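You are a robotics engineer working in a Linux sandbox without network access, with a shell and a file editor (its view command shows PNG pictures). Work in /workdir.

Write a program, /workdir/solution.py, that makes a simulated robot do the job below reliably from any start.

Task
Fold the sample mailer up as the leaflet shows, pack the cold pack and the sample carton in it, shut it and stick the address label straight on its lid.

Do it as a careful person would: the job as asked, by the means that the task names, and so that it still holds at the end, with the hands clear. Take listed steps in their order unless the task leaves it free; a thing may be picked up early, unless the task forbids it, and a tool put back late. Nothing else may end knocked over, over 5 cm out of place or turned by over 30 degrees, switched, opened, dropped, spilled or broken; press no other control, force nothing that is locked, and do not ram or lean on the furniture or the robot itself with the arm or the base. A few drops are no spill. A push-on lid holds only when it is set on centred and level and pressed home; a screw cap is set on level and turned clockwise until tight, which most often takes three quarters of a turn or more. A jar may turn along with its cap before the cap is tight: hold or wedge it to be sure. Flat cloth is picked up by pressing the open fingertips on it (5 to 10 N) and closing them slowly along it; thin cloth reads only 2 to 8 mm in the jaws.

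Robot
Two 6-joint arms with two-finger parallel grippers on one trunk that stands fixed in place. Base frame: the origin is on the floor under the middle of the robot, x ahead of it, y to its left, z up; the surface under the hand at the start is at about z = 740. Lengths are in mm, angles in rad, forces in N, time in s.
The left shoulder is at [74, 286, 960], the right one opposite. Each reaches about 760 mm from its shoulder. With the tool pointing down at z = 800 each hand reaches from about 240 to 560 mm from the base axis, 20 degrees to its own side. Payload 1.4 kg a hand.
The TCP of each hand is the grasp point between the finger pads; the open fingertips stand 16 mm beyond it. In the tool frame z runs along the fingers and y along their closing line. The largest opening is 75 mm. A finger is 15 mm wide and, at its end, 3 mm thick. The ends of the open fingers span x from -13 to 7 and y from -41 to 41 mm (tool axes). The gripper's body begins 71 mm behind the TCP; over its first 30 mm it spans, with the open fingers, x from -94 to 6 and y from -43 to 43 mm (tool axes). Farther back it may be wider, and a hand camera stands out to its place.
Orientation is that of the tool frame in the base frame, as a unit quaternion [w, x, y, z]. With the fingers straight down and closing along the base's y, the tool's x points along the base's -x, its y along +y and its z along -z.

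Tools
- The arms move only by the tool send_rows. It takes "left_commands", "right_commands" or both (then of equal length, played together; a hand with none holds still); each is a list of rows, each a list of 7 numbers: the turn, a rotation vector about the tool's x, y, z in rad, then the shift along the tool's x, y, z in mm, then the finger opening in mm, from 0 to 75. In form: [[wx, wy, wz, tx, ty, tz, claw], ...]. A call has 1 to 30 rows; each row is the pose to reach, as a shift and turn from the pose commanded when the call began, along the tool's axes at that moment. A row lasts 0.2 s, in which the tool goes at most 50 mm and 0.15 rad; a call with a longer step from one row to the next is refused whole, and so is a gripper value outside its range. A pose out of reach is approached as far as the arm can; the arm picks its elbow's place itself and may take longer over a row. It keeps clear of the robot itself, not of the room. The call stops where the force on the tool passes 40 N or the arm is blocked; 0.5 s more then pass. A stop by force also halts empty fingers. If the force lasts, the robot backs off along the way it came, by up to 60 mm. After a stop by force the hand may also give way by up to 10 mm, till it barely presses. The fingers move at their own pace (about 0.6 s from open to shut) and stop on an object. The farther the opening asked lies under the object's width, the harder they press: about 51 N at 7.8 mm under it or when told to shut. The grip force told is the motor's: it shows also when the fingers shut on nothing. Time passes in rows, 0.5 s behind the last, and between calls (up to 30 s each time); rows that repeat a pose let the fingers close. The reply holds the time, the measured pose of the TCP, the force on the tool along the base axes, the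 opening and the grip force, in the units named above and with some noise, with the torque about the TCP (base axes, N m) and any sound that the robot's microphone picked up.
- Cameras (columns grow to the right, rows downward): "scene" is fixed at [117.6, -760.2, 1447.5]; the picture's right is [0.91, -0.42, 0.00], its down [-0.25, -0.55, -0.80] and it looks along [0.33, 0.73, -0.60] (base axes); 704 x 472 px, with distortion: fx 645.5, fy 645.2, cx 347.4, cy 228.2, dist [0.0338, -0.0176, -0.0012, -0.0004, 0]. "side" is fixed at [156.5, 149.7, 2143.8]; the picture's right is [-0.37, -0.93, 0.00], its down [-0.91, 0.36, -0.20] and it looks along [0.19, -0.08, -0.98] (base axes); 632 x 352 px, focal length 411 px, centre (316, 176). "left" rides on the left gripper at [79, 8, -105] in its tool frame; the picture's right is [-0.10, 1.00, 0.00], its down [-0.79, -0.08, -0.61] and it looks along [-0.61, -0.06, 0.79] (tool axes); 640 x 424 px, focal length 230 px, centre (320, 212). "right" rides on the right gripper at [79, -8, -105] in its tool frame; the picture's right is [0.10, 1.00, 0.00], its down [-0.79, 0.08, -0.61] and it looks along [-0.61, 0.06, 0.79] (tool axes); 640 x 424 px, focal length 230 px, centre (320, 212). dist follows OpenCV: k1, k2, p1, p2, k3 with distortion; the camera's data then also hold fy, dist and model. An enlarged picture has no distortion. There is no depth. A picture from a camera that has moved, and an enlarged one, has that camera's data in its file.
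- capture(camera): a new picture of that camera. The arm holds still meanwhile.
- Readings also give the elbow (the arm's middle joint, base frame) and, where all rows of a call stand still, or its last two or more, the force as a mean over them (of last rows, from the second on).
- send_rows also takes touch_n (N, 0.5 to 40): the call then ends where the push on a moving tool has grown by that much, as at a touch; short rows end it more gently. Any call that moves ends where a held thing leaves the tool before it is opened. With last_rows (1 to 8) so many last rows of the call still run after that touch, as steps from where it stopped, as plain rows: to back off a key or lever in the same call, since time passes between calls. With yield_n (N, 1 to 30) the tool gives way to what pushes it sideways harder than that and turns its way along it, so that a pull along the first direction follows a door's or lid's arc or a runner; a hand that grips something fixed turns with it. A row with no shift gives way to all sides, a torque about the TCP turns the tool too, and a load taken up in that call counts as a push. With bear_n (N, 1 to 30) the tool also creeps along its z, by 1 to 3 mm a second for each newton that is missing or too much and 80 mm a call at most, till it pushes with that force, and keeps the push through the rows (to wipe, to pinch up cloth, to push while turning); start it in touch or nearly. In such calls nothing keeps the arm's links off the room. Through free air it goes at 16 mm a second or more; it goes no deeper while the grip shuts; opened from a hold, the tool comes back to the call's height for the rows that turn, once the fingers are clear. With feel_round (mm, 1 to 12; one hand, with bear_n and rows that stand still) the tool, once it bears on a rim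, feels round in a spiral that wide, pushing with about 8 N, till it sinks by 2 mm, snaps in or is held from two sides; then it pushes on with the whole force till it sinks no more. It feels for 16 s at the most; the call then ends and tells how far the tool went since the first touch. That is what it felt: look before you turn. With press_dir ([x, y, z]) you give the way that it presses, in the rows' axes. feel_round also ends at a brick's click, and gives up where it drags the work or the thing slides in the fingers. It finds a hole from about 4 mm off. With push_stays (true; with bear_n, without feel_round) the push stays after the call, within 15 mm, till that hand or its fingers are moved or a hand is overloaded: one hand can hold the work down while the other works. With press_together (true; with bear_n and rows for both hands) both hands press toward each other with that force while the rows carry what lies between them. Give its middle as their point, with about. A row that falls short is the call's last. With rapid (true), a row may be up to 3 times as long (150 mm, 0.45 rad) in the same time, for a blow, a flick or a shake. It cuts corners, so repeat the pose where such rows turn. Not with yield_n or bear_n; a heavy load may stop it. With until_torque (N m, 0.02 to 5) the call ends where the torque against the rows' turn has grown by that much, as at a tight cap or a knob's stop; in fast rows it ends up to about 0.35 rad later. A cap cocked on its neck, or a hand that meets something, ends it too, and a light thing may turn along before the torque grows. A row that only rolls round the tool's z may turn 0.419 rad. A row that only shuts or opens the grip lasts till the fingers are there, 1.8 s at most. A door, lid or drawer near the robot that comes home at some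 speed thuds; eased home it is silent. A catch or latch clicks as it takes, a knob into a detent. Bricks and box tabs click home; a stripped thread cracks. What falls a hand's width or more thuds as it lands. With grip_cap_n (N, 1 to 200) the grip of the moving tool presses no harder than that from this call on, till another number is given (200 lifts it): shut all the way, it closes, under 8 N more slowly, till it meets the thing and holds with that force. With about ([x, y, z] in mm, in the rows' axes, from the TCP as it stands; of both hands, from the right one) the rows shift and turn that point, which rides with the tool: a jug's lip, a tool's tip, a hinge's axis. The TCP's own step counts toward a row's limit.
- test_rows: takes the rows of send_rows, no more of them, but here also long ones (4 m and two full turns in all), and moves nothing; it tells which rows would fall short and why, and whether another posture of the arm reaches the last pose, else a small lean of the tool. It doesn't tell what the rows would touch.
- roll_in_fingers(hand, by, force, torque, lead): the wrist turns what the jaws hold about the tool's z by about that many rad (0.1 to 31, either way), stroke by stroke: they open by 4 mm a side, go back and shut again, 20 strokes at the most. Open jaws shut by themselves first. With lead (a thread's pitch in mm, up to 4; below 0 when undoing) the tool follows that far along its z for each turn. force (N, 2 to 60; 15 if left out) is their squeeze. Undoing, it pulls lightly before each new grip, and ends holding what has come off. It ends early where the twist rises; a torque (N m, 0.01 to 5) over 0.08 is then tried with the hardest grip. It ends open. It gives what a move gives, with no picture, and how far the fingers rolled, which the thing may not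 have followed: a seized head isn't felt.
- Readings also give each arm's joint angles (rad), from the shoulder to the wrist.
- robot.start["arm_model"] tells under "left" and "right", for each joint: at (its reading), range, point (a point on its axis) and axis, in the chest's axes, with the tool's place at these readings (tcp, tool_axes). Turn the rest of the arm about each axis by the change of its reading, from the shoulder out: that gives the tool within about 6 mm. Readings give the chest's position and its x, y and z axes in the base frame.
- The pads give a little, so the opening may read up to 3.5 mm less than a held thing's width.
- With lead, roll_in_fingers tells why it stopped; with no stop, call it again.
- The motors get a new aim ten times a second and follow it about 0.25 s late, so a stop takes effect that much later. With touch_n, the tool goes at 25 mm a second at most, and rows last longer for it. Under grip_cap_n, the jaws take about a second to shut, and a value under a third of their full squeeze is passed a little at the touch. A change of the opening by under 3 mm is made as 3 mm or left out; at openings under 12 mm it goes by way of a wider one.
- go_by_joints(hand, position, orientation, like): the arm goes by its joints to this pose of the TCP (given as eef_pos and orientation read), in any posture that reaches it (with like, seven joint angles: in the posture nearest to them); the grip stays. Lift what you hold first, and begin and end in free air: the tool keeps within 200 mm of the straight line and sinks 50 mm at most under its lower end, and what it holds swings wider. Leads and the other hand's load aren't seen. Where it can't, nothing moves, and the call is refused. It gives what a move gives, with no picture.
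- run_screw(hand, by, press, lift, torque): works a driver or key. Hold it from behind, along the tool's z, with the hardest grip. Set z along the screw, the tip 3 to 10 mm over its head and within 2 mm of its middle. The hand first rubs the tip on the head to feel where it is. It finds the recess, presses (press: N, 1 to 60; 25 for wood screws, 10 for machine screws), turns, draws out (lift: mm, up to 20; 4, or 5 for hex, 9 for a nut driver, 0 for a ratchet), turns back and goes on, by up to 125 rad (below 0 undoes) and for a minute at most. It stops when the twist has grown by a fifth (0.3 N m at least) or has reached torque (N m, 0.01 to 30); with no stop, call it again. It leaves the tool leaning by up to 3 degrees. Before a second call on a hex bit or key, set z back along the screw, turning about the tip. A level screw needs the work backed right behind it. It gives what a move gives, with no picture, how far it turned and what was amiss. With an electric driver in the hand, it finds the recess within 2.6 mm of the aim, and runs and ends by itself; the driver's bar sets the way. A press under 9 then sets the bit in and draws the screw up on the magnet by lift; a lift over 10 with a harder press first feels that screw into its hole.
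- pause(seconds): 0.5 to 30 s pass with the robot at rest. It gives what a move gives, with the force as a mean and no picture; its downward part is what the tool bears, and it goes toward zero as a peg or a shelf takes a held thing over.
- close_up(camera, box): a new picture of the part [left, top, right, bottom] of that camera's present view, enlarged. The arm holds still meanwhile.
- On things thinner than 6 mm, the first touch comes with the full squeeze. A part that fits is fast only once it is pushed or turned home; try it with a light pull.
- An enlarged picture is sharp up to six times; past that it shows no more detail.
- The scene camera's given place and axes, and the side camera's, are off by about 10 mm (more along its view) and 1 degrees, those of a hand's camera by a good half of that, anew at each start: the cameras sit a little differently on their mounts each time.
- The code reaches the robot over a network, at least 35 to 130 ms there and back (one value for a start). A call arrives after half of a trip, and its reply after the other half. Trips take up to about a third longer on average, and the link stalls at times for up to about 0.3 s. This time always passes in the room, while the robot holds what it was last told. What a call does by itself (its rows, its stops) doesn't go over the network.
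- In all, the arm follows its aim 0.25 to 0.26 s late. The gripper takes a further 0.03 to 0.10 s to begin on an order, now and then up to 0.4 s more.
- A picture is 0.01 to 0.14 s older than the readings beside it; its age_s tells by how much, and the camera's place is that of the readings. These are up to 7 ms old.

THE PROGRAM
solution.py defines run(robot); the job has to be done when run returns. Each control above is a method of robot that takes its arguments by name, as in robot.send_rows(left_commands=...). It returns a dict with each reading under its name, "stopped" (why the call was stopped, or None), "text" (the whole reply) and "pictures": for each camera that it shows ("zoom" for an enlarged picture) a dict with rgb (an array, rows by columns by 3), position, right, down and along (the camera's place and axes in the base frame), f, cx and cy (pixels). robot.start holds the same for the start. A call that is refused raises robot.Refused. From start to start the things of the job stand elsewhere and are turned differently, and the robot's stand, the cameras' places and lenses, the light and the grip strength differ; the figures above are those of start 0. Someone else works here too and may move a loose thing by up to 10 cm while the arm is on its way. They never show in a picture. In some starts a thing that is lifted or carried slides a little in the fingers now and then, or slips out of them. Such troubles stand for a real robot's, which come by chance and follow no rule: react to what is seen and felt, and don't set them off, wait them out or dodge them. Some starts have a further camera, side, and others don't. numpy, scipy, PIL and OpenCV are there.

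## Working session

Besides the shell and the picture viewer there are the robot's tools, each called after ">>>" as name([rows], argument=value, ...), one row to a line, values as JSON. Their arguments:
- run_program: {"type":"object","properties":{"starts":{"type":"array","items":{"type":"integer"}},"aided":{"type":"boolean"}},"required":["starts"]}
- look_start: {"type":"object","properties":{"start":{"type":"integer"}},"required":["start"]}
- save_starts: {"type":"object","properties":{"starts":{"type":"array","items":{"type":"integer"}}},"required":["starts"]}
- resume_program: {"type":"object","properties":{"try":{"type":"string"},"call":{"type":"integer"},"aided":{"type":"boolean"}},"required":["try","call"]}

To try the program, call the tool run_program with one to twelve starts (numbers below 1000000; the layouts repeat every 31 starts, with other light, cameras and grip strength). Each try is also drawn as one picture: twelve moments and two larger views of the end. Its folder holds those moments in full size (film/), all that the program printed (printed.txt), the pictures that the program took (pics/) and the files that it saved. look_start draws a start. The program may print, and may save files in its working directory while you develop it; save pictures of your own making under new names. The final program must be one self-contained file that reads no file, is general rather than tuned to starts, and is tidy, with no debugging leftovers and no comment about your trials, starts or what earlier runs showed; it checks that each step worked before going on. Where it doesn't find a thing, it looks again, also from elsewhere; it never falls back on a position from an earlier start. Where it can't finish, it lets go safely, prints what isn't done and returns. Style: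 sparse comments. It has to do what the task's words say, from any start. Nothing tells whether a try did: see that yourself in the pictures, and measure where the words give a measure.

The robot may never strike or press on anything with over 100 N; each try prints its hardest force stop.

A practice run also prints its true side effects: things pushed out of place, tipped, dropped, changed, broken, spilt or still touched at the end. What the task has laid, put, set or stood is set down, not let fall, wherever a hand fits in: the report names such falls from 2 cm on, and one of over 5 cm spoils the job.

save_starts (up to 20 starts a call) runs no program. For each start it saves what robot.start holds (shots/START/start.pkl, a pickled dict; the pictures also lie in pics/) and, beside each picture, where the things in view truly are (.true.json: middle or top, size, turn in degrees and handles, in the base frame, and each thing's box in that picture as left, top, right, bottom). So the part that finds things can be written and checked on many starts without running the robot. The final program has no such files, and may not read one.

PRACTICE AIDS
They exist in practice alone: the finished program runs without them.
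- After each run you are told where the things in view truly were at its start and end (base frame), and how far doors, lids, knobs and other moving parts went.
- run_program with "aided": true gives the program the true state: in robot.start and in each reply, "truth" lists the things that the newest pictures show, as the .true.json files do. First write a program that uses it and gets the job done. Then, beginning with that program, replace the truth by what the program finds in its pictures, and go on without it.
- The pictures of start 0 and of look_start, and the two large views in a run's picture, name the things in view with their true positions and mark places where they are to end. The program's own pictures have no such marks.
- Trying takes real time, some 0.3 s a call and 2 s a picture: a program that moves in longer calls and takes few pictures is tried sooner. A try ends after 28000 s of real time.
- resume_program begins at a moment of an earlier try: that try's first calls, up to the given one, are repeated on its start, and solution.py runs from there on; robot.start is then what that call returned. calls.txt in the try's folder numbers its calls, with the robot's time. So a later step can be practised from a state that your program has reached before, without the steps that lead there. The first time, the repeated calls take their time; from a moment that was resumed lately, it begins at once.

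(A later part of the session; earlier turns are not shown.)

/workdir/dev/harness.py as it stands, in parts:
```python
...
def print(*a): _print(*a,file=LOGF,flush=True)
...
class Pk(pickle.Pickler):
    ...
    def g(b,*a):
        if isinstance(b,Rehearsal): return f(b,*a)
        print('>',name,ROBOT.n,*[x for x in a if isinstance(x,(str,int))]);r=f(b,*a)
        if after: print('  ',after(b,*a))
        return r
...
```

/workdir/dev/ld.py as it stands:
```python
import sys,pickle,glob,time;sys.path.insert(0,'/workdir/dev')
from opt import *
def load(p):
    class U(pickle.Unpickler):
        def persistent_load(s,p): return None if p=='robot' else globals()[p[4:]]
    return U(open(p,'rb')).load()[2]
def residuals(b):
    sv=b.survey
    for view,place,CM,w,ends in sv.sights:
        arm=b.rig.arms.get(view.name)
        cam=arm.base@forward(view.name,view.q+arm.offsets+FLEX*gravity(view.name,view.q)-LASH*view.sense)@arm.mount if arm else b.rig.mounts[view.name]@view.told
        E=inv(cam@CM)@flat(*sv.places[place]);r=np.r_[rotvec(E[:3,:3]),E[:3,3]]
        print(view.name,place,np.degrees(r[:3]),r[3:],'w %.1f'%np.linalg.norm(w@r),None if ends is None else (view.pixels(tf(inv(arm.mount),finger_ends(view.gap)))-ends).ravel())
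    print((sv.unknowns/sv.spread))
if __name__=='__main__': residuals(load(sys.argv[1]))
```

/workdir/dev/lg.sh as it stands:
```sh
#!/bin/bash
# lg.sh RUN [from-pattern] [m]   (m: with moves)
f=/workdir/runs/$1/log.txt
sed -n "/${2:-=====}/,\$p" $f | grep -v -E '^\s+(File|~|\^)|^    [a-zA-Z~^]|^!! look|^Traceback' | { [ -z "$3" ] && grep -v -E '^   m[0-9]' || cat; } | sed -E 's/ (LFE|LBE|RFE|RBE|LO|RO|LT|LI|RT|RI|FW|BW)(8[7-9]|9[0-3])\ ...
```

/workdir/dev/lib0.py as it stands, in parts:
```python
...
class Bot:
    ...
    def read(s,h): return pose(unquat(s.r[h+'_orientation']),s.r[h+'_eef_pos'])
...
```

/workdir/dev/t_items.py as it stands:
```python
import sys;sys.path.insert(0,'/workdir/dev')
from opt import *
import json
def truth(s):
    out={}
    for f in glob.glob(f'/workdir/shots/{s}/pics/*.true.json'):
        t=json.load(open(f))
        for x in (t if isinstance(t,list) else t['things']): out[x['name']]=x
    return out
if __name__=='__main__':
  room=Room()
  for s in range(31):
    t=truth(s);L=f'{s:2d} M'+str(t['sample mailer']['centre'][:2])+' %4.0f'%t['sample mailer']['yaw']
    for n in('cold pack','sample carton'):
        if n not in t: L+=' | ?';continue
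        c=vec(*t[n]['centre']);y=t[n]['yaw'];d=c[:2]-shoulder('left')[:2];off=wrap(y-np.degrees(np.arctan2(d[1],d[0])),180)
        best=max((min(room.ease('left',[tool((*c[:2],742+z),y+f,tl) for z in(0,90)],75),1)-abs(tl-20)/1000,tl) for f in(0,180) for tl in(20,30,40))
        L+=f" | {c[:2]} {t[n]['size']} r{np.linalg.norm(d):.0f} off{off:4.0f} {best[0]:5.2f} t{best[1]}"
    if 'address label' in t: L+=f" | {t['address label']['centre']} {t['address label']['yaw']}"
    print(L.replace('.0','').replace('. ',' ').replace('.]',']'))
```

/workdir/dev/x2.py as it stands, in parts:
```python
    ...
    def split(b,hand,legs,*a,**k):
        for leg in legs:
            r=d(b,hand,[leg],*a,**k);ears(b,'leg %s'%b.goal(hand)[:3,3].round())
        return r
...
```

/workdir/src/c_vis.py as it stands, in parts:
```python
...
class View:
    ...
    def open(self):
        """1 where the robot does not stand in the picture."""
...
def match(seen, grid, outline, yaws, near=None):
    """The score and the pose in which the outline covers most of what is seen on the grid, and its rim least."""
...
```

View /workdir/start0/pics/000_scene.png

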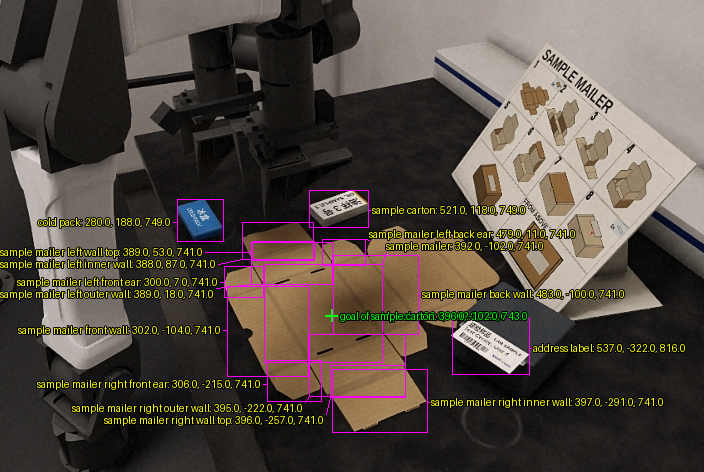

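```bash
cd /workdir && dev/lg.sh 086_start23 "===== 3" | head -120
```

```text
===== 3 raising the front and back walls
 look 193 raise_walls share 0.72 moved (-0.6 -0.6 -0.1) err (-0.5 -0.7 -0.0) |
> take_ear 193
 look 206 take_ear share 0.72 moved (-0.2 0.3 -0.0) err (-0.7 -0.4 -0.1) | LBE18
 look 217 move_on share 0.83 moved (0.3 0.6 -0.8) err (-0.5 -0.2 -0.1) | LBE31
> crease_front 217
 look 231 crease_front share 0.87 moved (0.9 -0.6 -0.9) err (-0.7 0.1 -0.1) | FW36 LBE31
> lever_back 231
 look 242 lever_back share 0.73 moved (-0.5 -0.3 0.8) err (0.1 0.9 0.0) | FW36 BW14 LBE19
> raise_back 242
 look 259 release_back share 0.88 moved (-1.5 0.1 -0.6) err (-0.9 -0.7 -0.1) | LBE18
> draw_away 259
 look 269 move_on share 0.87 moved (3.5 -8.5 0.2) err (-0.5 -0.9 0.1) | FW36 BW53 LBE23
 look 276 move_on share 0.85 moved (1.5 -2.5 -0.3) err (-0.5 -1.0 0.1) | FW36 BW54 LBE23
 look 282 draw_away share 0.85 moved (-0.4 0.8 -0.2) err (-1.0 -0.4 0.1) | LBE19
> crease_back 282
 look 303 release_back share 0.86 moved (-0.0 -1.1 0.2) err (-0.9 -0.8 0.1) | LBE-6 RBE-14
> take_front 303
 look 313 raise_walls share 0.85 moved (13.9 1.0 -1.3) err (-1.5 -1.0 0.1) | BW80 LBE-6
CK 4 call 313 pics 87
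===== 4 folding the ears in
 look 320 move_on share 0.83 moved (5.8 7.6 0.8) err (-1.6 -0.9 0.2) | BW80 LBE-6
 look 327 move_on share 0.82 moved (6.1 7.4 0.7) err (-1.1 -1.1 0.1) | BW80 LBE-6
> fold_ear_right_back 327
 look 339 fold_ear share 0.82 moved (0.2 -0.6 -0.4) err (-1.1 -0.8 0.1) | BW61 LBE-6
> fold_ear_right_front 339
 look 351 fold_ear share 0.82 moved (0.0 -0.1 -0.3) err (-1.1 -0.7 0.2) | BW61 LBE-6
> right_back 351
 look 362 right_back share 0.66 moved (1.2 -0.9 -0.7) err (-0.2 -0.7 0.0) | BW82 LBE-6
 look 376 join_ears share 0.68 moved (-0.6 -1.2 0.5) err (-0.6 -0.9 0.2) | FW86 BW83
 look 382 join_ears share 0.78 moved (0.3 1.4 -0.4) err (-0.1 -0.4 0.1) | FW62 BW83
 look 388 join_ears share 0.87 moved (0.4 -0.1 -0.1) err (0.3 -0.3 0.0) | LBE-6 RFE78
> take_front 388
 look 398 join_ears share 0.85 moved (4.7 1.1 -0.3) err (-0.7 -0.6 -0.1) | BW80 LBE-6 RFE78
 look 413 join_ears share 0.78 moved (-0.3 -0.5 0.2) err (-0.9 -1.0 0.2) | BW82 | off RFE-15
 look 419 join_ears share 0.79 moved (0.4 0.3 -0.0) err (-0.5 -0.8 0.1) | BW82 LBE-6
 look 434 join_ears share 0.78 moved (-0.3 -1.1 0.5) err (-0.8 -1.9 0.5) | BW86
 look 440 join_ears share 0.76 moved (0.7 2.3 -0.7) err (0.2 -0.4 0.2) | FW59 BW86
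 look 446 join_ears share 0.83 moved (0.4 0.0 -0.3) err (-0.1 -0.4 -0.1) | LBE-6 RFE79
> take_front 446
 look 456 join_ears share 0.85 moved (2.9 -5.2 -0.1) err (-0.9 -0.7 -0.1) | BW81 LBE-6 RFE79
 look 469 join_ears share 0.82 moved (0.2 -0.3 0.3) err (-0.8 -1.0 0.2) | | off RFE-13
 look 475 join_ears share 0.86 moved (0.7 0.6 -0.1) err (-0.3 -0.5 0.1) | | off RFE-13
 look 482 move_on share 0.81 moved (-2.6 -0.4 0.3) err (0.3 -0.6 -0.0) | BW86 | off RFE-13
> fold_ear_left_back 482
 look 494 fold_ear share 0.85 moved (1.0 0.6 -0.3) err (0.5 -0.2 0.1) | BW86 RO2 | off RFE-13
> fold_ear_left_front 494
 look 506 fold_ear share 0.88 moved (1.7 -1.7 0.8) err (-0.0 -0.7 0.3) | BW86 | off RFE-13
CK 5 call 506 pics 167
===== 5 rolling the side walls in
> roll_side_left 506
 look 514 roll_side share 0.85 moved (0.7 5.5 -1.4) err (-0.1 -0.4 0.2) | BW86 LO12 LT6 LI6 | off RFE-13
> seat_tabs 521 left
 [523] seat_tabs ['heard: click, click'] click, click
 gaps 8.5 2.3
 look 530 roll_sides share 0.90 moved (-0.1 0.0 -0.1) err (-1.2 -0.4 0.3) | LT81 LI100
 look 537 move_on share 0.86 moved (2.3 3.0 0.9) err (-1.8 -0.5 0.0) | LT81 LI100
> roll_side_right 537
 look 545 roll_side share 0.81 moved (-2.6 -2.3 -0.7) err (-2.1 0.0 -0.0) | LT81 LI100 RO11 RT6 RI5
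> seat_tabs 552 right
 [554] seat_tabs ['heard: click, click'] click, click
 gaps 8.5 8.5
 look 563 move_on share 0.86 moved (3.5 -3.8 -1.2) err (-0.1 -0.7 0.1) | LT81 LI100
 look 569 roll_sides share 0.88 moved (1.0 0.6 0.3) err (-0.1 -0.5 0.0) | LT81 LI98 RT82 RI98
 look 587 roll_sides share 0.89 moved (-0.4 -0.2 -0.0) err (-0.6 -0.7 -0.0) |
CK 6 call 587 pics 195
===== 6 packing
 sight 590 find cold pack (521 518 -73.6) true (518 517 -73.5) z749 tilt 0
 sight 595 pick cold pack (521 516 106.4) true (518 517 -73.5) z749 tilt 0
 look 613 lying_inside le sc si share 0.85 moved (5.4 2.3 1.9) err (-0.7 -0.1 0.1) |
 sight 615 lying_inside cold pack (371 46 -169.1) true (372 44 -169.5) z752 tilt 0
 sight 617 find sample carton (475 398 0.0) true (474 397 -0.5) z749 tilt 0
 sight 621 pick sample carton (475 398 -0.7) true (474 397 -0.5) z749 tilt 0
 look 636 lying_inside le sc si share 0.85 moved (-10.0 1.3 -3.5) err (-0.3 -0.2 -0.0) |
 sight 638 lying_inside sample carton (363 111 -170.1) true (362 109 9.5) z752 tilt 0
CK 7 call 638 pics 207
===== 7 folding the lid's flaps
> fold_flaps 638
 look 646 hold_lid share 0.86 moved (-1.2 0.1 -0.2) err (-0.4 -0.2 0.1) |
> fold_flap 646 left tuck 122
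 gaps 48.3 2.3
> release_flap 650 left tuck
 gaps 75.0 2.3
 look 656 fold_flaps share 0.87 moved (-1.9 -0.1 0.8) err (-1.1 0.2 -0.0) | TK73
> fold_flap 656 left left wing 163
 gaps 16.8 2.3
!! stop in fold_flaps<run stopped in row 3 (left hand): the held thing left the tool; the commanded pose is now the measured one
 look 668 fold_flaps share 0.84 moved (3.2 3.0 -2.3) err (0.0 -0.3 -0.1) | TK72 LW161
> fold_flap 668 right right wing 172
 gaps 16.3 6.9
> release_flap 672 right right wing
 gaps 16.3 75.0
> release_flap 673 left left wing
 gaps 75.0 75.0
 look 680 fold_flaps share 0.86 moved (-6.7 8.5 -2.0) err (-0.2 -0.4 0.1) | TK66 LW79 RW92
!! failed fold_flaps gaps 60.0 59.8 TK67 LFE83 LBE83 LT86 LW78 RFE82 RBE82 RI98 RW92
> fold_flaps 680
 look 690 hold_lid share 0.86 moved (-13.8 1.5 3.6) err (-0.9 -0.2 -0.0) | TK66 LW79 RW93
!! failed hold_lid gaps 60.0 40.0 LID2 TK68 LFE82 LBE83 LW78 RFE84 RBE84 RI99 RW91
 look 699 hold_lid share 0.82 moved (-14.0 3.0 -0.6) err (-0.9 0.1 -0.1) | TK66 LW79 RW172 | off RW-82
> fold_flap 699 left left wing 163
 gaps 15.0 2.3
 look 709 fold_flaps share 0.89 moved (7.7 -0.3 -0.1) err (0.3 -0.3 0.1) | TK64 LW162 RW104
> fold_flap 709 right right wing 172
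 gaps 16.1 6.9
> release_flap 713 right right wing
 gaps 15.9 75.0
> release_flap 714 left left wing
 gaps 74.8 75.0
 look 721 fold_flaps share 0.86 moved (-13.6 3.6 -2.9) err (-0.2 -0.5 -0.0) | TK58 LW79 RW103
!! failed fold_flaps gaps 59.8 60.0 TK59 LFE83 LBE83 LW78 RFE82 RBE81 RI98 RW103
> fold_flaps 721
 look 730 hold_lid share 0.82 moved (-12.9 4.8 -2.4) err (-1.1 0.1 -0.2) | LID-2 TK58 LW79 RW172 | off RW-78
> fold_flap 730 left left wing 163
 look 738 fold_flap share 0.83 moved (-1.4 1.0 -0.2) err (-1.1 0.0 0.3) | TK58 LW79 RW172 | off RW-84
!! miss fold_flaps something is in the left hand's way
<run_path>.Trouble: the lid's flaps do not stay in

ENDED in 7 folding the lid's flaps: Trouble("the lid's flaps do not stay in")
```

```bash
cd /workdir && dev/lg.sh 087_start27 "." m | cut -c1-150 | head -70; for s in 0 1 3 8 11 12 20 23 27; do echo "== $s"; grep -E "look [0-9]+ fold_ear" runs/086_start$s/log.txt | sed -E 's/.*\| (FW.*)\| off.*/\1/' | grep -o -E '(FW|BW|[LR][FB]E)-?[0-9]+' | tr '\n' ' '; echo; done
```

```text
 E 379 start FW86.4.0
 E 381 20 s FW86.4.0
 m382 tilt r [-85 7 3] lag [1 -3 -3] F [0 0 0] g2 dq [-9 -18 15 -18 -32 18] 
 E 383 tilted FW86.3.0
 m384 tilt r [-85 7 3] lag [-2 -1 -1] F [0 0 -12] g2 dq [6 81 25 113 -23 -7] 
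 E 385 down FW86.2.9
> fold_ear_left_back 385
 m386 fold_ear l [-167 91 78] lag [-2 3 1] F [0 0 0] g0 dq [2 29 -27 9 -22 7] 
 m387 fold_ear l [-118 91 13] lag [1 1 2] F [0 0 0] g0 dq [6 28 5 -17 -21 20] 
 m388 fold_ear l [-123 39 15] lag [-1 5 2] F [0 0 0] g0 dq [3 -33 15 -48 21 35] 
 m389 fold_ear l [-82 17 14] lag [-1 2 -1] F [1 1 0] g0 dq [8 -22 4 -32 23 29] 
 m390 fold_ear l [-56 28 9] lag [2 -10 -6] F [1 3 0] g0 dq [10 16 0 -27 27 21] 
 m391 fold_ear l [-44 46 9] lag [7 -8 0] F [0 3 0] g0 dq [11 14 -35 -36 29 16] 
 m392 fold_ear l [-144 6 74] lag [0 -6 -3] F [0 0 0] g0 dq [-6 -13 -20 40 -25 -25] 
 m393 lookout l [-101 -7 215] lag [-1 -1 0] F [0 0 0] g60 dq [4 -18 -23 23 17 -20] 
 look 397 fold_ear share 0.89 moved (-1.4 2.0 -1.1) err (-1.2 -0.3 0.1) | FW86
 E 398 refolded back FW86.2.1
 E 400 20 s FW86.2.1
 m401 tilt r [-85 7 3] lag [1 -4 -3] F [0 0 0] g2 dq [-8 -20 22 -24 -31 23] 
 E 402 tilted FW86.0.9
 m403 tilt r [-85 7 3] lag [0 -1 -1] F [0 0 -12] g2 dq [7 83 23 108 -26 -3] 
 E 404 down FW85.9.9
> fold_ear_left_front 404
 m405 fold_ear l [-155 -94 88] lag [-1 1 1] F [0 0 0] g0 dq [-7 15 7 -15 -20 16] 
 m406 split l [-141 -96 44] lag [0 2 -1] F [0 0 0] g0 dq [3 20 6 -22 -23 11] 
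 E 407 leg [-141. -96. 44.] FW85.9.0 LFE84.2 LO0.0
 m408 split l [-114 -101 16] lag [1 2 0] F [0 0 0] g0 dq [8 19 5 -26 -19 24] 
 E 409 leg [-114. -101. 16.] FW85.9.0 LFE84.2 LO0.0
 m410 split l [-127 -79 17] lag [1 -5 1] F [0 0 0] g0 dq [-2 15 -11 22 18 -16] 
 E 411 leg [-127. -79. 17.] FW85.9.0 LFE84.2 LO0.0
 m412 split l [-128 -56 19] lag [0 -5 0] F [0 0 0] g0 dq [-6 20 -13 -16 -19 25] 
 E 413 leg [-128. -56. 19.] FW86.0.0 LFE84.2 LBE94.0 LO0.0
 m414 split l [-123 -40 20] lag [1 0 1] F [0 0 0] g0 dq [8 -28 13 -29 -19 29] 
 E 415 leg [-123. -40. 20.] FW86.0.0 LFE84.2 LBE94.0 LO0.0
 m416 split l [-112 -27 20] lag [0 2 1] F [0 0 0] g0 dq [8 -27 4 -19 20 25] 
 E 417 leg [-112. -27. 20.] FW86.0.0 LFE84.2 LBE94.0 LO-0.0
 m418 split l [-96 -19 21] lag [-1 2 -1] F [0 0 0] g0 dq [5 -20 8 -31 18 27] 
 E 419 leg [-96. -19. 21.] FW86.0.0 LFE84.2 LBE94.0 LO-0.0
 m420 split l [-83 -18 21] lag [-1 3 0] F [1 0 0] g0 dq [8 -24 9 -24 17 25] 
 E 421 leg [-83. -18. 21.] FW86.0.0 LFE101.7 LBE94.0 LO-0.0
 m422 split l [-70 -20 21] lag [-3 1 0] F [1 -1 0] g0 dq [5 16 -16 31 7 -19] 
 E 423 leg [-70. -20. 21.] FW86.0.0 LFE124.8 LBE94.0 LO-0.0
 m424 split l [-58 -27 20] lag [-2 4 1] F [1 -2 0] g0 dq [7 16 -7 28 3 -16] 
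 E 425 leg [-58. -27. 20.] FW86.0.0 LFE148.8 LBE94.0 LO-0.0
 m426 split l [-51 -35 20] lag [0 6 2] F [0 -2 0] g0 dq [11 -29 24 -9 -26 -9] 
 E 427 leg [-51. -35. 20.] FW85.9.0 LFE165.9 LBE94.0 LO-0.0
 m428 split l [-47 -40 20] lag [-1 5 1] F [0 -2 0] g0 dq [11 -20 14 21 -24 -14] 
 E 429 leg [-47. -40. 20.] FW85.9.0 LFE172.0 LBE94.0 LO0.0
 m430 split l [-55 -29 20] lag [-2 1 0] F [0 -1 0] g0 dq [-3 15 -7 18 18 13] 
 E 431 leg [-55. -29. 20.] FW85.9.0 LFE149.1 LBE94.0 LO0.0
 m432 split l [-70 -20 21] lag [-1 -2 1] F [0 0 0] g0 dq [-7 -27 -9 -26 8 6] 
 E 433 leg [-70. -20. 21.] FW85.9.0 LFE120.3 LBE94.0 LO0.0
 m434 split l [-87 -18 21] lag [-1 -1 1] F [0 0 0] g0 dq [-9 -27 14 -24 10 5] 
 E 435 leg [-87. -18. 21.] FW86.0.1 LFE95.0 LBE94.0 LO-0.0
 m436 split l [-104 -23 21] lag [-1 -7 -2] F [0 0 0] g0 dq [-6 26 -16 36 -26 -40] 
 E 437 leg [-104. -23. 21.] FW86.0.1.9 LBE94.0 LO-0.0
 m438 split l [-139 -28 86] lag [1 -7 -1] F [0 0 0] g0 dq [-3 -26 -7 27 -19 -16] 
 E 439 leg [-139. -28. 86.] FW86.0.1.9 LO-0.0
 m440 lookout l [-101 -7 215] lag [0 -1 -1] F [0 0 0] g60 dq [4 -19 -17 15 15 -19] 
 look 444 fold_ear share 0.88 moved (-0.1 0.3 -0.4) err (-1.3 0.2 -0.0) | FW86
 E 445 refolded front FW86.0.1
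 m446 tilt r [-85 7 3] lag [1 -4 -2] F [0 0 0] g2 dq [-6 -18 14 -16 -27 21] 
 E 447 tilted FW85.8.0
 m448 tilt r [-85 7 3] lag [-1 -1 -1] F [0 0 -12] g2 dq [6 82 23 109 -27 -3] 
 E 449 down FW85.8.0
done
== 0
FW90 BW60 LBE-7 RBE89 FW90 BW60 LBE-7 RFE89 RBE89 FW87 BW90 RFE90 RBE90 FW87 BW90 RFE90 RBE90 
== 1
FW89 BW66 LBE-10 RBE87 FW90 BW66 LBE-10 RFE89 RBE87 FW61 BW88 RFE89 RBE89 FW61 BW88 RFE89 RBE89 FW61 BW88 RFE89 RBE89 FW61 BW88 RFE89 RBE89 
== 3
FW90 BW59 LBE-4 RBE89 FW90 BW59 LBE-4 RFE89 RBE89 FW87 BW86 RFE91 RBE91 FW87 BW86 RFE91 RBE91 FW88 BW86 RFE91 RBE91 
== 8
FW90 BW62 LBE-5 RBE89 FW90 BW62 LBE-5 RFE87 RBE89 
== 11
FW89 BW60 LBE-6 RBE90 FW89 BW60 LBE-6 RFE88 RBE90 
== 12
FW88 BW60 LBE-6 RBE89 FW88 BW60 LBE-6 RFE89 RBE89 FW83 BW86 RFE86 RBE87 FW83 BW86 RFE86 RBE87 FW83 BW86 RFE86 RBE87 
== 20
FW88 BW61 LBE-8 RBE89 FW88 BW62 LBE-8 RFE90 RBE89 FW89 BW89 RFE88 RBE89 FW89 BW89 RFE88 RBE89 
== 23
FW90 BW61 LBE-6 RBE90 FW90 BW61 LBE-6 RFE89 RBE90 FW88 BW86 RFE89 RBE90 FW88 BW86 RFE89 RBE90 
== 27
FW90 BW63 LBE-10 RBE88 FW90 BW63 LBE-10 RFE88 RBE88 FW87 BW89 RFE90 RBE90 FW86 BW89 RFE90 RBE90 
```

```bash
cd /workdir && for s in 0 1 3 8 11 12 20 23 27; do echo "== $s"; python - <<E
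import re
L=open('runs/086_start$s/log.txt').read().split('\n')
o='';bw=''
for l in L:
    if l.startswith('  look'):
        t=l.split('|')[1];a=' '.join(re.findall(r'(?:FW|BW)-?\d+',t))
        if o: print(o,'=>',a);o='';nx=1
        elif 'join_ears' in l and globals().get('nx'): print('      next',a);nx=0
        bw=a
    m=re.match(r'   m\d+ pinch_ears r \[ *(\S+) +(\S+) +(\S+)\] lag \[ *(\S+) +(\S+) +(\S+)\].* g(\d+)',l)
    if m:
        v=[int(x) for x in m.groups()]
        if not o: o='  '+bw+' :';k=0
        k+=1
        if k in(4,5,7): o+=' (y%d z%d g%d)'%(v[1]-v[4],v[2]-v[5],v[6])
E
done
```

```text
== 0
  FW90 BW81 : (y14 z12 g34) (y14 z14 g3) (y9 z4 g3) => FW88 BW90
      next FW88 BW90
== 1
  FW90 BW84 : (y11 z5 g34) (y12 z7 g3) (y10 z2 g3) => FW86 BW88
      next FW86 BW88
== 3
  FW90 BW81 : (y12 z14 g34) (y13 z13 g2) (y10 z7 g2) => FW88 BW86
      next FW62 BW87
  FW92 BW78 : (y9 z15 g34) (y11 z16 g3) (y7 z6 g3) => FW88 BW89
      next FW61 BW89
  FW91 BW79 : (y7 z16 g34) (y5 z14 g3) (y1 z7 g2) => FW88 BW86
      next FW88 BW86
== 8
  FW90 BW81 : (y13 z8 g34) (y10 z6 g3) (y8 z3 g2) => FW87 BW81
      next FW87 BW81
  FW87 BW81 : (y15 z9 g34) (y17 z12 g3) (y12 z2 g2) => FW87 BW89
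      next FW60 BW89
  FW91 BW78 : (y12 z10 g34) (y11 z12 g3) (y6 z3 g2) => FW86 BW86
      next FW86 BW83
  FW86 BW83 : (y14 z11 g34) (y14 z9 g3) (y11 z3 g2) => FW86 BW87
      next FW86 BW83
  FW86 BW83 : (y17 z9 g34) (y17 z11 g3) (y12 z3 g2) => FW86 BW89
      next FW59 BW89
== 11
  FW90 BW79 : (y12 z9 g35) (y14 z13 g3) (y8 z1 g3) => FW88 BW88
      next FW60 BW88
== 12
  FW88 BW73 : (y11 z17 g34) (y12 z18 g3) (y6 z2 g3) => FW85 BW86
      next FW84 BW86
== 20
  FW89 BW84 : (y13 z9 g34) (y12 z8 g3) (y11 z5 g3) => FW86 BW87
      next FW61 BW87
  FW92 BW82 : (y10 z12 g33) (y12 z14 g3) (y8 z6 g3) => FW90 BW89
      next FW90 BW90
== 23
  FW90 BW82 : (y10 z7 g34) (y12 z6 g2) (y10 z3 g2) => FW86 BW83
      next FW62 BW83
  FW91 BW80 : (y10 z12 g34) (y10 z11 g2) (y9 z7 g2) => FW87 BW82
      next FW87 BW82
  FW87 BW82 : (y12 z10 g34) (y13 z9 g3) (y9 z2 g3) => FW87 BW86
      next FW59 BW86
  FW92 BW81 : (y10 z11 g34) (y8 z9 g3) (y6 z3 g2) => FW88 BW87
      next FW88 BW87
== 27
  FW90 BW83 : (y12 z8 g34) (y13 z11 g3) (y10 z2 g2) => FW87 BW89
      next FW87 BW89
```

```bash
cd /workdir && dev/lg.sh 086_start23 "===== 6" m | sed -n '1,/CK 7/p' | grep -E "pack|look|sight" | sed -E 's/ dq.*//' ; cat dev/t_choose.py; cat dev/t_pose.py | head -50
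```

```text
===== 6 packing
 sight 590 find cold pack (521 518 -73.6) true (518 517 -73.5) z749 tilt 0
 sight 595 pick cold pack (521 516 106.4) true (518 517 -73.5) z749 tilt 0
 m603 pack l [30 1 90] lag [-1 2 0] F [0 0 0] g54
 m604 pack l [30 5 30] lag [2 3 1] F [0 0 0] g54
 m608 pack l [30 10 6] lag [-3 0 -1] F [0 0 0] g54
 m609 pack l [30 -7 100] lag [-4 -1 -1] F [0 0 0] g59
 m610 lookout l [-101 -7 215] lag [0 -1 -1] F [0 0 0] g59
 look 613 lying_inside le sc si share 0.85 moved (5.4 2.3 1.9) err (-0.7 -0.1 0.1) |
 sight 615 lying_inside cold pack (371 46 -169.1) true (372 44 -169.5) z752 tilt 0
 sight 617 find sample carton (475 398 0.0) true (474 397 -0.5) z749 tilt 0
 sight 621 pick sample carton (475 398 -0.7) true (474 397 -0.5) z749 tilt 0
 m627 pack l [-42 1 90] lag [-1 0 0] F [0 0 0] g51
 m628 pack l [-42 5 30] lag [-1 2 0] F [0 0 0] g51
 m631 pack l [-42 10 6] lag [-4 0 0] F [0 0 0] g51
 m632 pack l [-42 -7 100] lag [-5 -3 -3] F [0 0 0] g57
 m633 lookout l [-101 -7 215] lag [0 0 -1] F [0 0 0] g60
 look 636 lying_inside le sc si share 0.85 moved (-10.0 1.3 -3.5) err (-0.3 -0.2 -0.0) |
 sight 638 lying_inside sample carton (363 111 -170.1) true (362 109 9.5) z752 tilt 0
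import sys,time;sys.path.insert(0,'/workdir/dev')
from t_items import *
import pickle
for s in map(int,sys.argv[1:]):
    st=pickle.load(open(f'/workdir/shots/{s}/start.pkl','rb'));t=truth(s);b=Bench(type('R',(),{'start':st}))
    V=list(b.rig.lenses.values());a,L=find_leaflet(V);b.room.blocks['leaflet']=Block(L@shift(150,0,0),(150,240),260);b.room.edge=find_table_edge(V)[1]
    for n in THINGS: note(b,n,flat(*t[n]['centre'][:2],t[n]['yaw']))
    m=t['sample mailer'];b.M=flat(*m['centre'][:2],m['yaw']);t0=time.time();choose_sites(b);o=f'{s:2d} %.0fs '%(time.time()-t0)
    for M,(poses,ml) in zip(b.sites,Rehearsal([raise_walls, fold_ears, roll_sides, fold_flaps, shut_lid]).stages):
        mg=min(margin(h,M@T) for h,T,c in poses);P=np.vstack([body(h,inverse(h,M@T),hull(c)) for h,T,c in poses if inverse(h,M@T) is not None]+[tf(M,ml)])
        o+='|%.0f %3.0f %4.0f m%.2f b%2.0f f%2.0f l%2.0f'%(*M[:2,3],yaw_of(M),mg,*[min(99,distances(P,[x])) for x in(BEAM,b.room.blocks['feeder'].solid(),b.room.blocks['leaflet'].solid())])
    for n in 2*sorted(GOODS,key=lambda g:-b.things[g][1,3]):
        if not well_placed(b,n):
            mv=free_spot(b,n);p=b.things[n][:2,3];note(b,n,mv@b.things[n]);o+=f' {n[:2]}{p.round().astype(int)}>{b.things[n][:2,3].round().astype(int)}'+('' if well_placed(b,n) else '!')
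    print(o,flush=True)
import sys;sys.path.insert(0,'/workdir/dev')
from ld import *
def report(b,hand,T,claw=0,tag=''):
    P=b.place(hand,T);q=inverse(hand,P);pts=body(hand,q,hull(claw))
    print(tag,hand,P[:3,3],'q',np.round(q,2).tolist(),'margin %.2f'%margin(hand,P),'beam %.0f'%distances(pts,[BEAM]),*['%s %.0f'%(n[:7],distances(pts,[k.solid()])) for n,k in b.room.blocks.items()],'table %.0f'%(pts[pts[:,2].argsort()][40:,2].min()-TABLE))
    return q
def arms(b,L,R):
    A={h:Arm(h) for h in HANDS}
    for h,(T,c) in zip(HANDS,(L,R)): A[h].q=inverse(h,b.place(h,T));A[h].gap=c
    return [round(distances(body(h,A[h].q,hull(round(A[h].gap))),A[other(h)].solids()).item()) for h in HANDS]
if __name__=='__main__':
    for s in (27,8,0,12,20,16):
        b=load(glob.glob(f'runs/0{79 if s==16 else 83}_start{s}/ck_3.pkl')[0]);print('start',s,b.M[:2,3],yaw_of(b.M))
        H=tool((-20,-88,CARD),30,32,-30);report(b,'right',H,tag='front hold');print(' arms',arms(b,(ear_grip(),0),(H,0)))
        report(b,'right',FLOOR_HOLD,tag='floor hold');print(' arms',arms(b,(ear_grip(),0),(FLOOR_HOLD,0)),arms(b,(ear_grip(back=44),0),(FLOOR_HOLD,0)))
```

```bash
cd /workdir && sed -n '/===== 5/,$p' runs/086_start0/log.txt | grep -v -E '^\s+(File|~|\^)|^    [a-zA-Z~^]' | grep -E "look|seat_tabs l|^>|!!|gaps" | sed -E 's/ dq.*//; s/  +/ /g; s/ le ri sc si//' | cut -c1-190 | head -42
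```

```text
> roll_side_left 302
 look 310 roll_side share 0.77 moved (1.6 2.5 0.4) err (-0.6 -0.1 0.2) | FW85 BW89 LO11 LT6 LI5 RFE90 RBE91 | off 1.5s
> seat_tabs 317 left
 m318 seat_tabs l [-85 -12 18] lag [-3 1 0] F [0 0 0] g9
 m319 seat_tabs l [-85 -12 6] lag [-3 3 -9] F [ 0 0 -14] g9
 m320 seat_tabs l [-85 -12 22] lag [-6 1 3] F [0 0 0] g17
 m321 seat_tabs l [-85 -12 22] lag [-3 1 2] F [0 0 0] g8
 m322 seat_tabs l [-85 -12 22] lag [-3 1 2] F [0 0 0] g9
 m323 seat_tabs l [-85 -12 6] lag [-3 3 5] F [ 0 0 -14] g9
 m324 seat_tabs l [-85 -12 22] lag [-2 0 1] F [0 0 0] g18
 m325 seat_tabs l [-85 -12 22] lag [-3 1 1] F [0 0 0] g9
 m326 seat_tabs l [-85 -12 22] lag [-3 1 1] F [0 0 0] g9
 m327 seat_tabs l [-85 -12 6] lag [-4 3 6] F [ 0 0 -14] g9
 m328 seat_tabs l [-85 -12 22] lag [-2 0 0] F [0 0 0] g16
 m329 seat_tabs l [-85 -12 22] lag [-4 1 0] F [0 0 0] g9
 m330 seat_tabs l [-85 -12 22] lag [-3 1 -1] F [0 0 0] g9
 m331 seat_tabs l [-85 -12 6] lag [-3 3 6] F [ 0 0 -14] g9
 m332 seat_tabs l [-85 -12 22] lag [-2 1 0] F [0 0 0] g16
 m333 seat_tabs l [-85 -12 22] lag [-4 2 0] F [0 0 0] g9
 m334 seat_tabs l [-85 -12 22] lag [-3 3 1] F [ 0 0 -10] g9
 gaps 8.7 3.1
 m336 lookout l [-101 -7 215] lag [-2 2 -1] F [0 0 0] g60
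 look 340 roll_side share 0.77 moved (-0.4 1.2 -0.2) err (-0.5 1.1 0.0) | FW83 BW89 RFE90 RBE91 | off 3.0s
!! failed roll_side_left gaps 59.7 3.1 FW83 BW89 TK-2 LFE90 LBE86 LO89 LT109 LI76 LW-2 RFE89 RBE89 RO-2 RT2 RI2
> roll_side_left 340
 look 348 roll_side share 0.72 moved (-2.9 -2.2 1.0) err (-0.8 0.0 0.3) | FW83 BW89 LFE90 LO90 LI102 RFE90 RBE90 | off LI-26 1.5s
> seat_tabs 355 left
 m356 seat_tabs l [-85 -12 18] lag [-3 0 1] F [0 0 0] g9
 m357 seat_tabs l [-85 -12 6] lag [-3 2 6] F [ 0 0 -14] g9
 m358 seat_tabs l [-85 -12 22] lag [-3 -1 -1] F [0 0 0] g16
 m359 seat_tabs l [-85 -12 22] lag [-3 -1 -1] F [0 0 0] g9
 m360 seat_tabs l [-85 -12 22] lag [-3 -1 -1] F [0 0 0] g9
 m361 seat_tabs l [-85 -12 6] lag [-3 1 6] F [ 0 0 -14] g9
 m362 seat_tabs l [-85 -12 22] lag [-1 1 1] F [0 0 0] g16
 m363 seat_tabs l [-85 -12 22] lag [-4 0 0] F [0 0 0] g9
 m364 seat_tabs l [-85 -12 22] lag [-3 1 0] F [0 0 0] g9
 m365 seat_tabs l [-85 -12 6] lag [-3 2 6] F [ 0 0 -14] g9
 m366 seat_tabs l [-85 -12 22] lag [-1 -1 0] F [0 0 0] g17
 m367 seat_tabs l [-85 -12 22] lag [-3 0 0] F [0 0 0] g9
 m368 seat_tabs l [-85 -12 22] lag [-3 -1 0] F [0 0 0] g9
 m369 seat_tabs l [-85 -12 6] lag [-4 2 6] F [ 0 0 -14] g9
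 m370 seat_tabs l [-85 -12 22] lag [-2 0 0] F [0 0 0] g17
```

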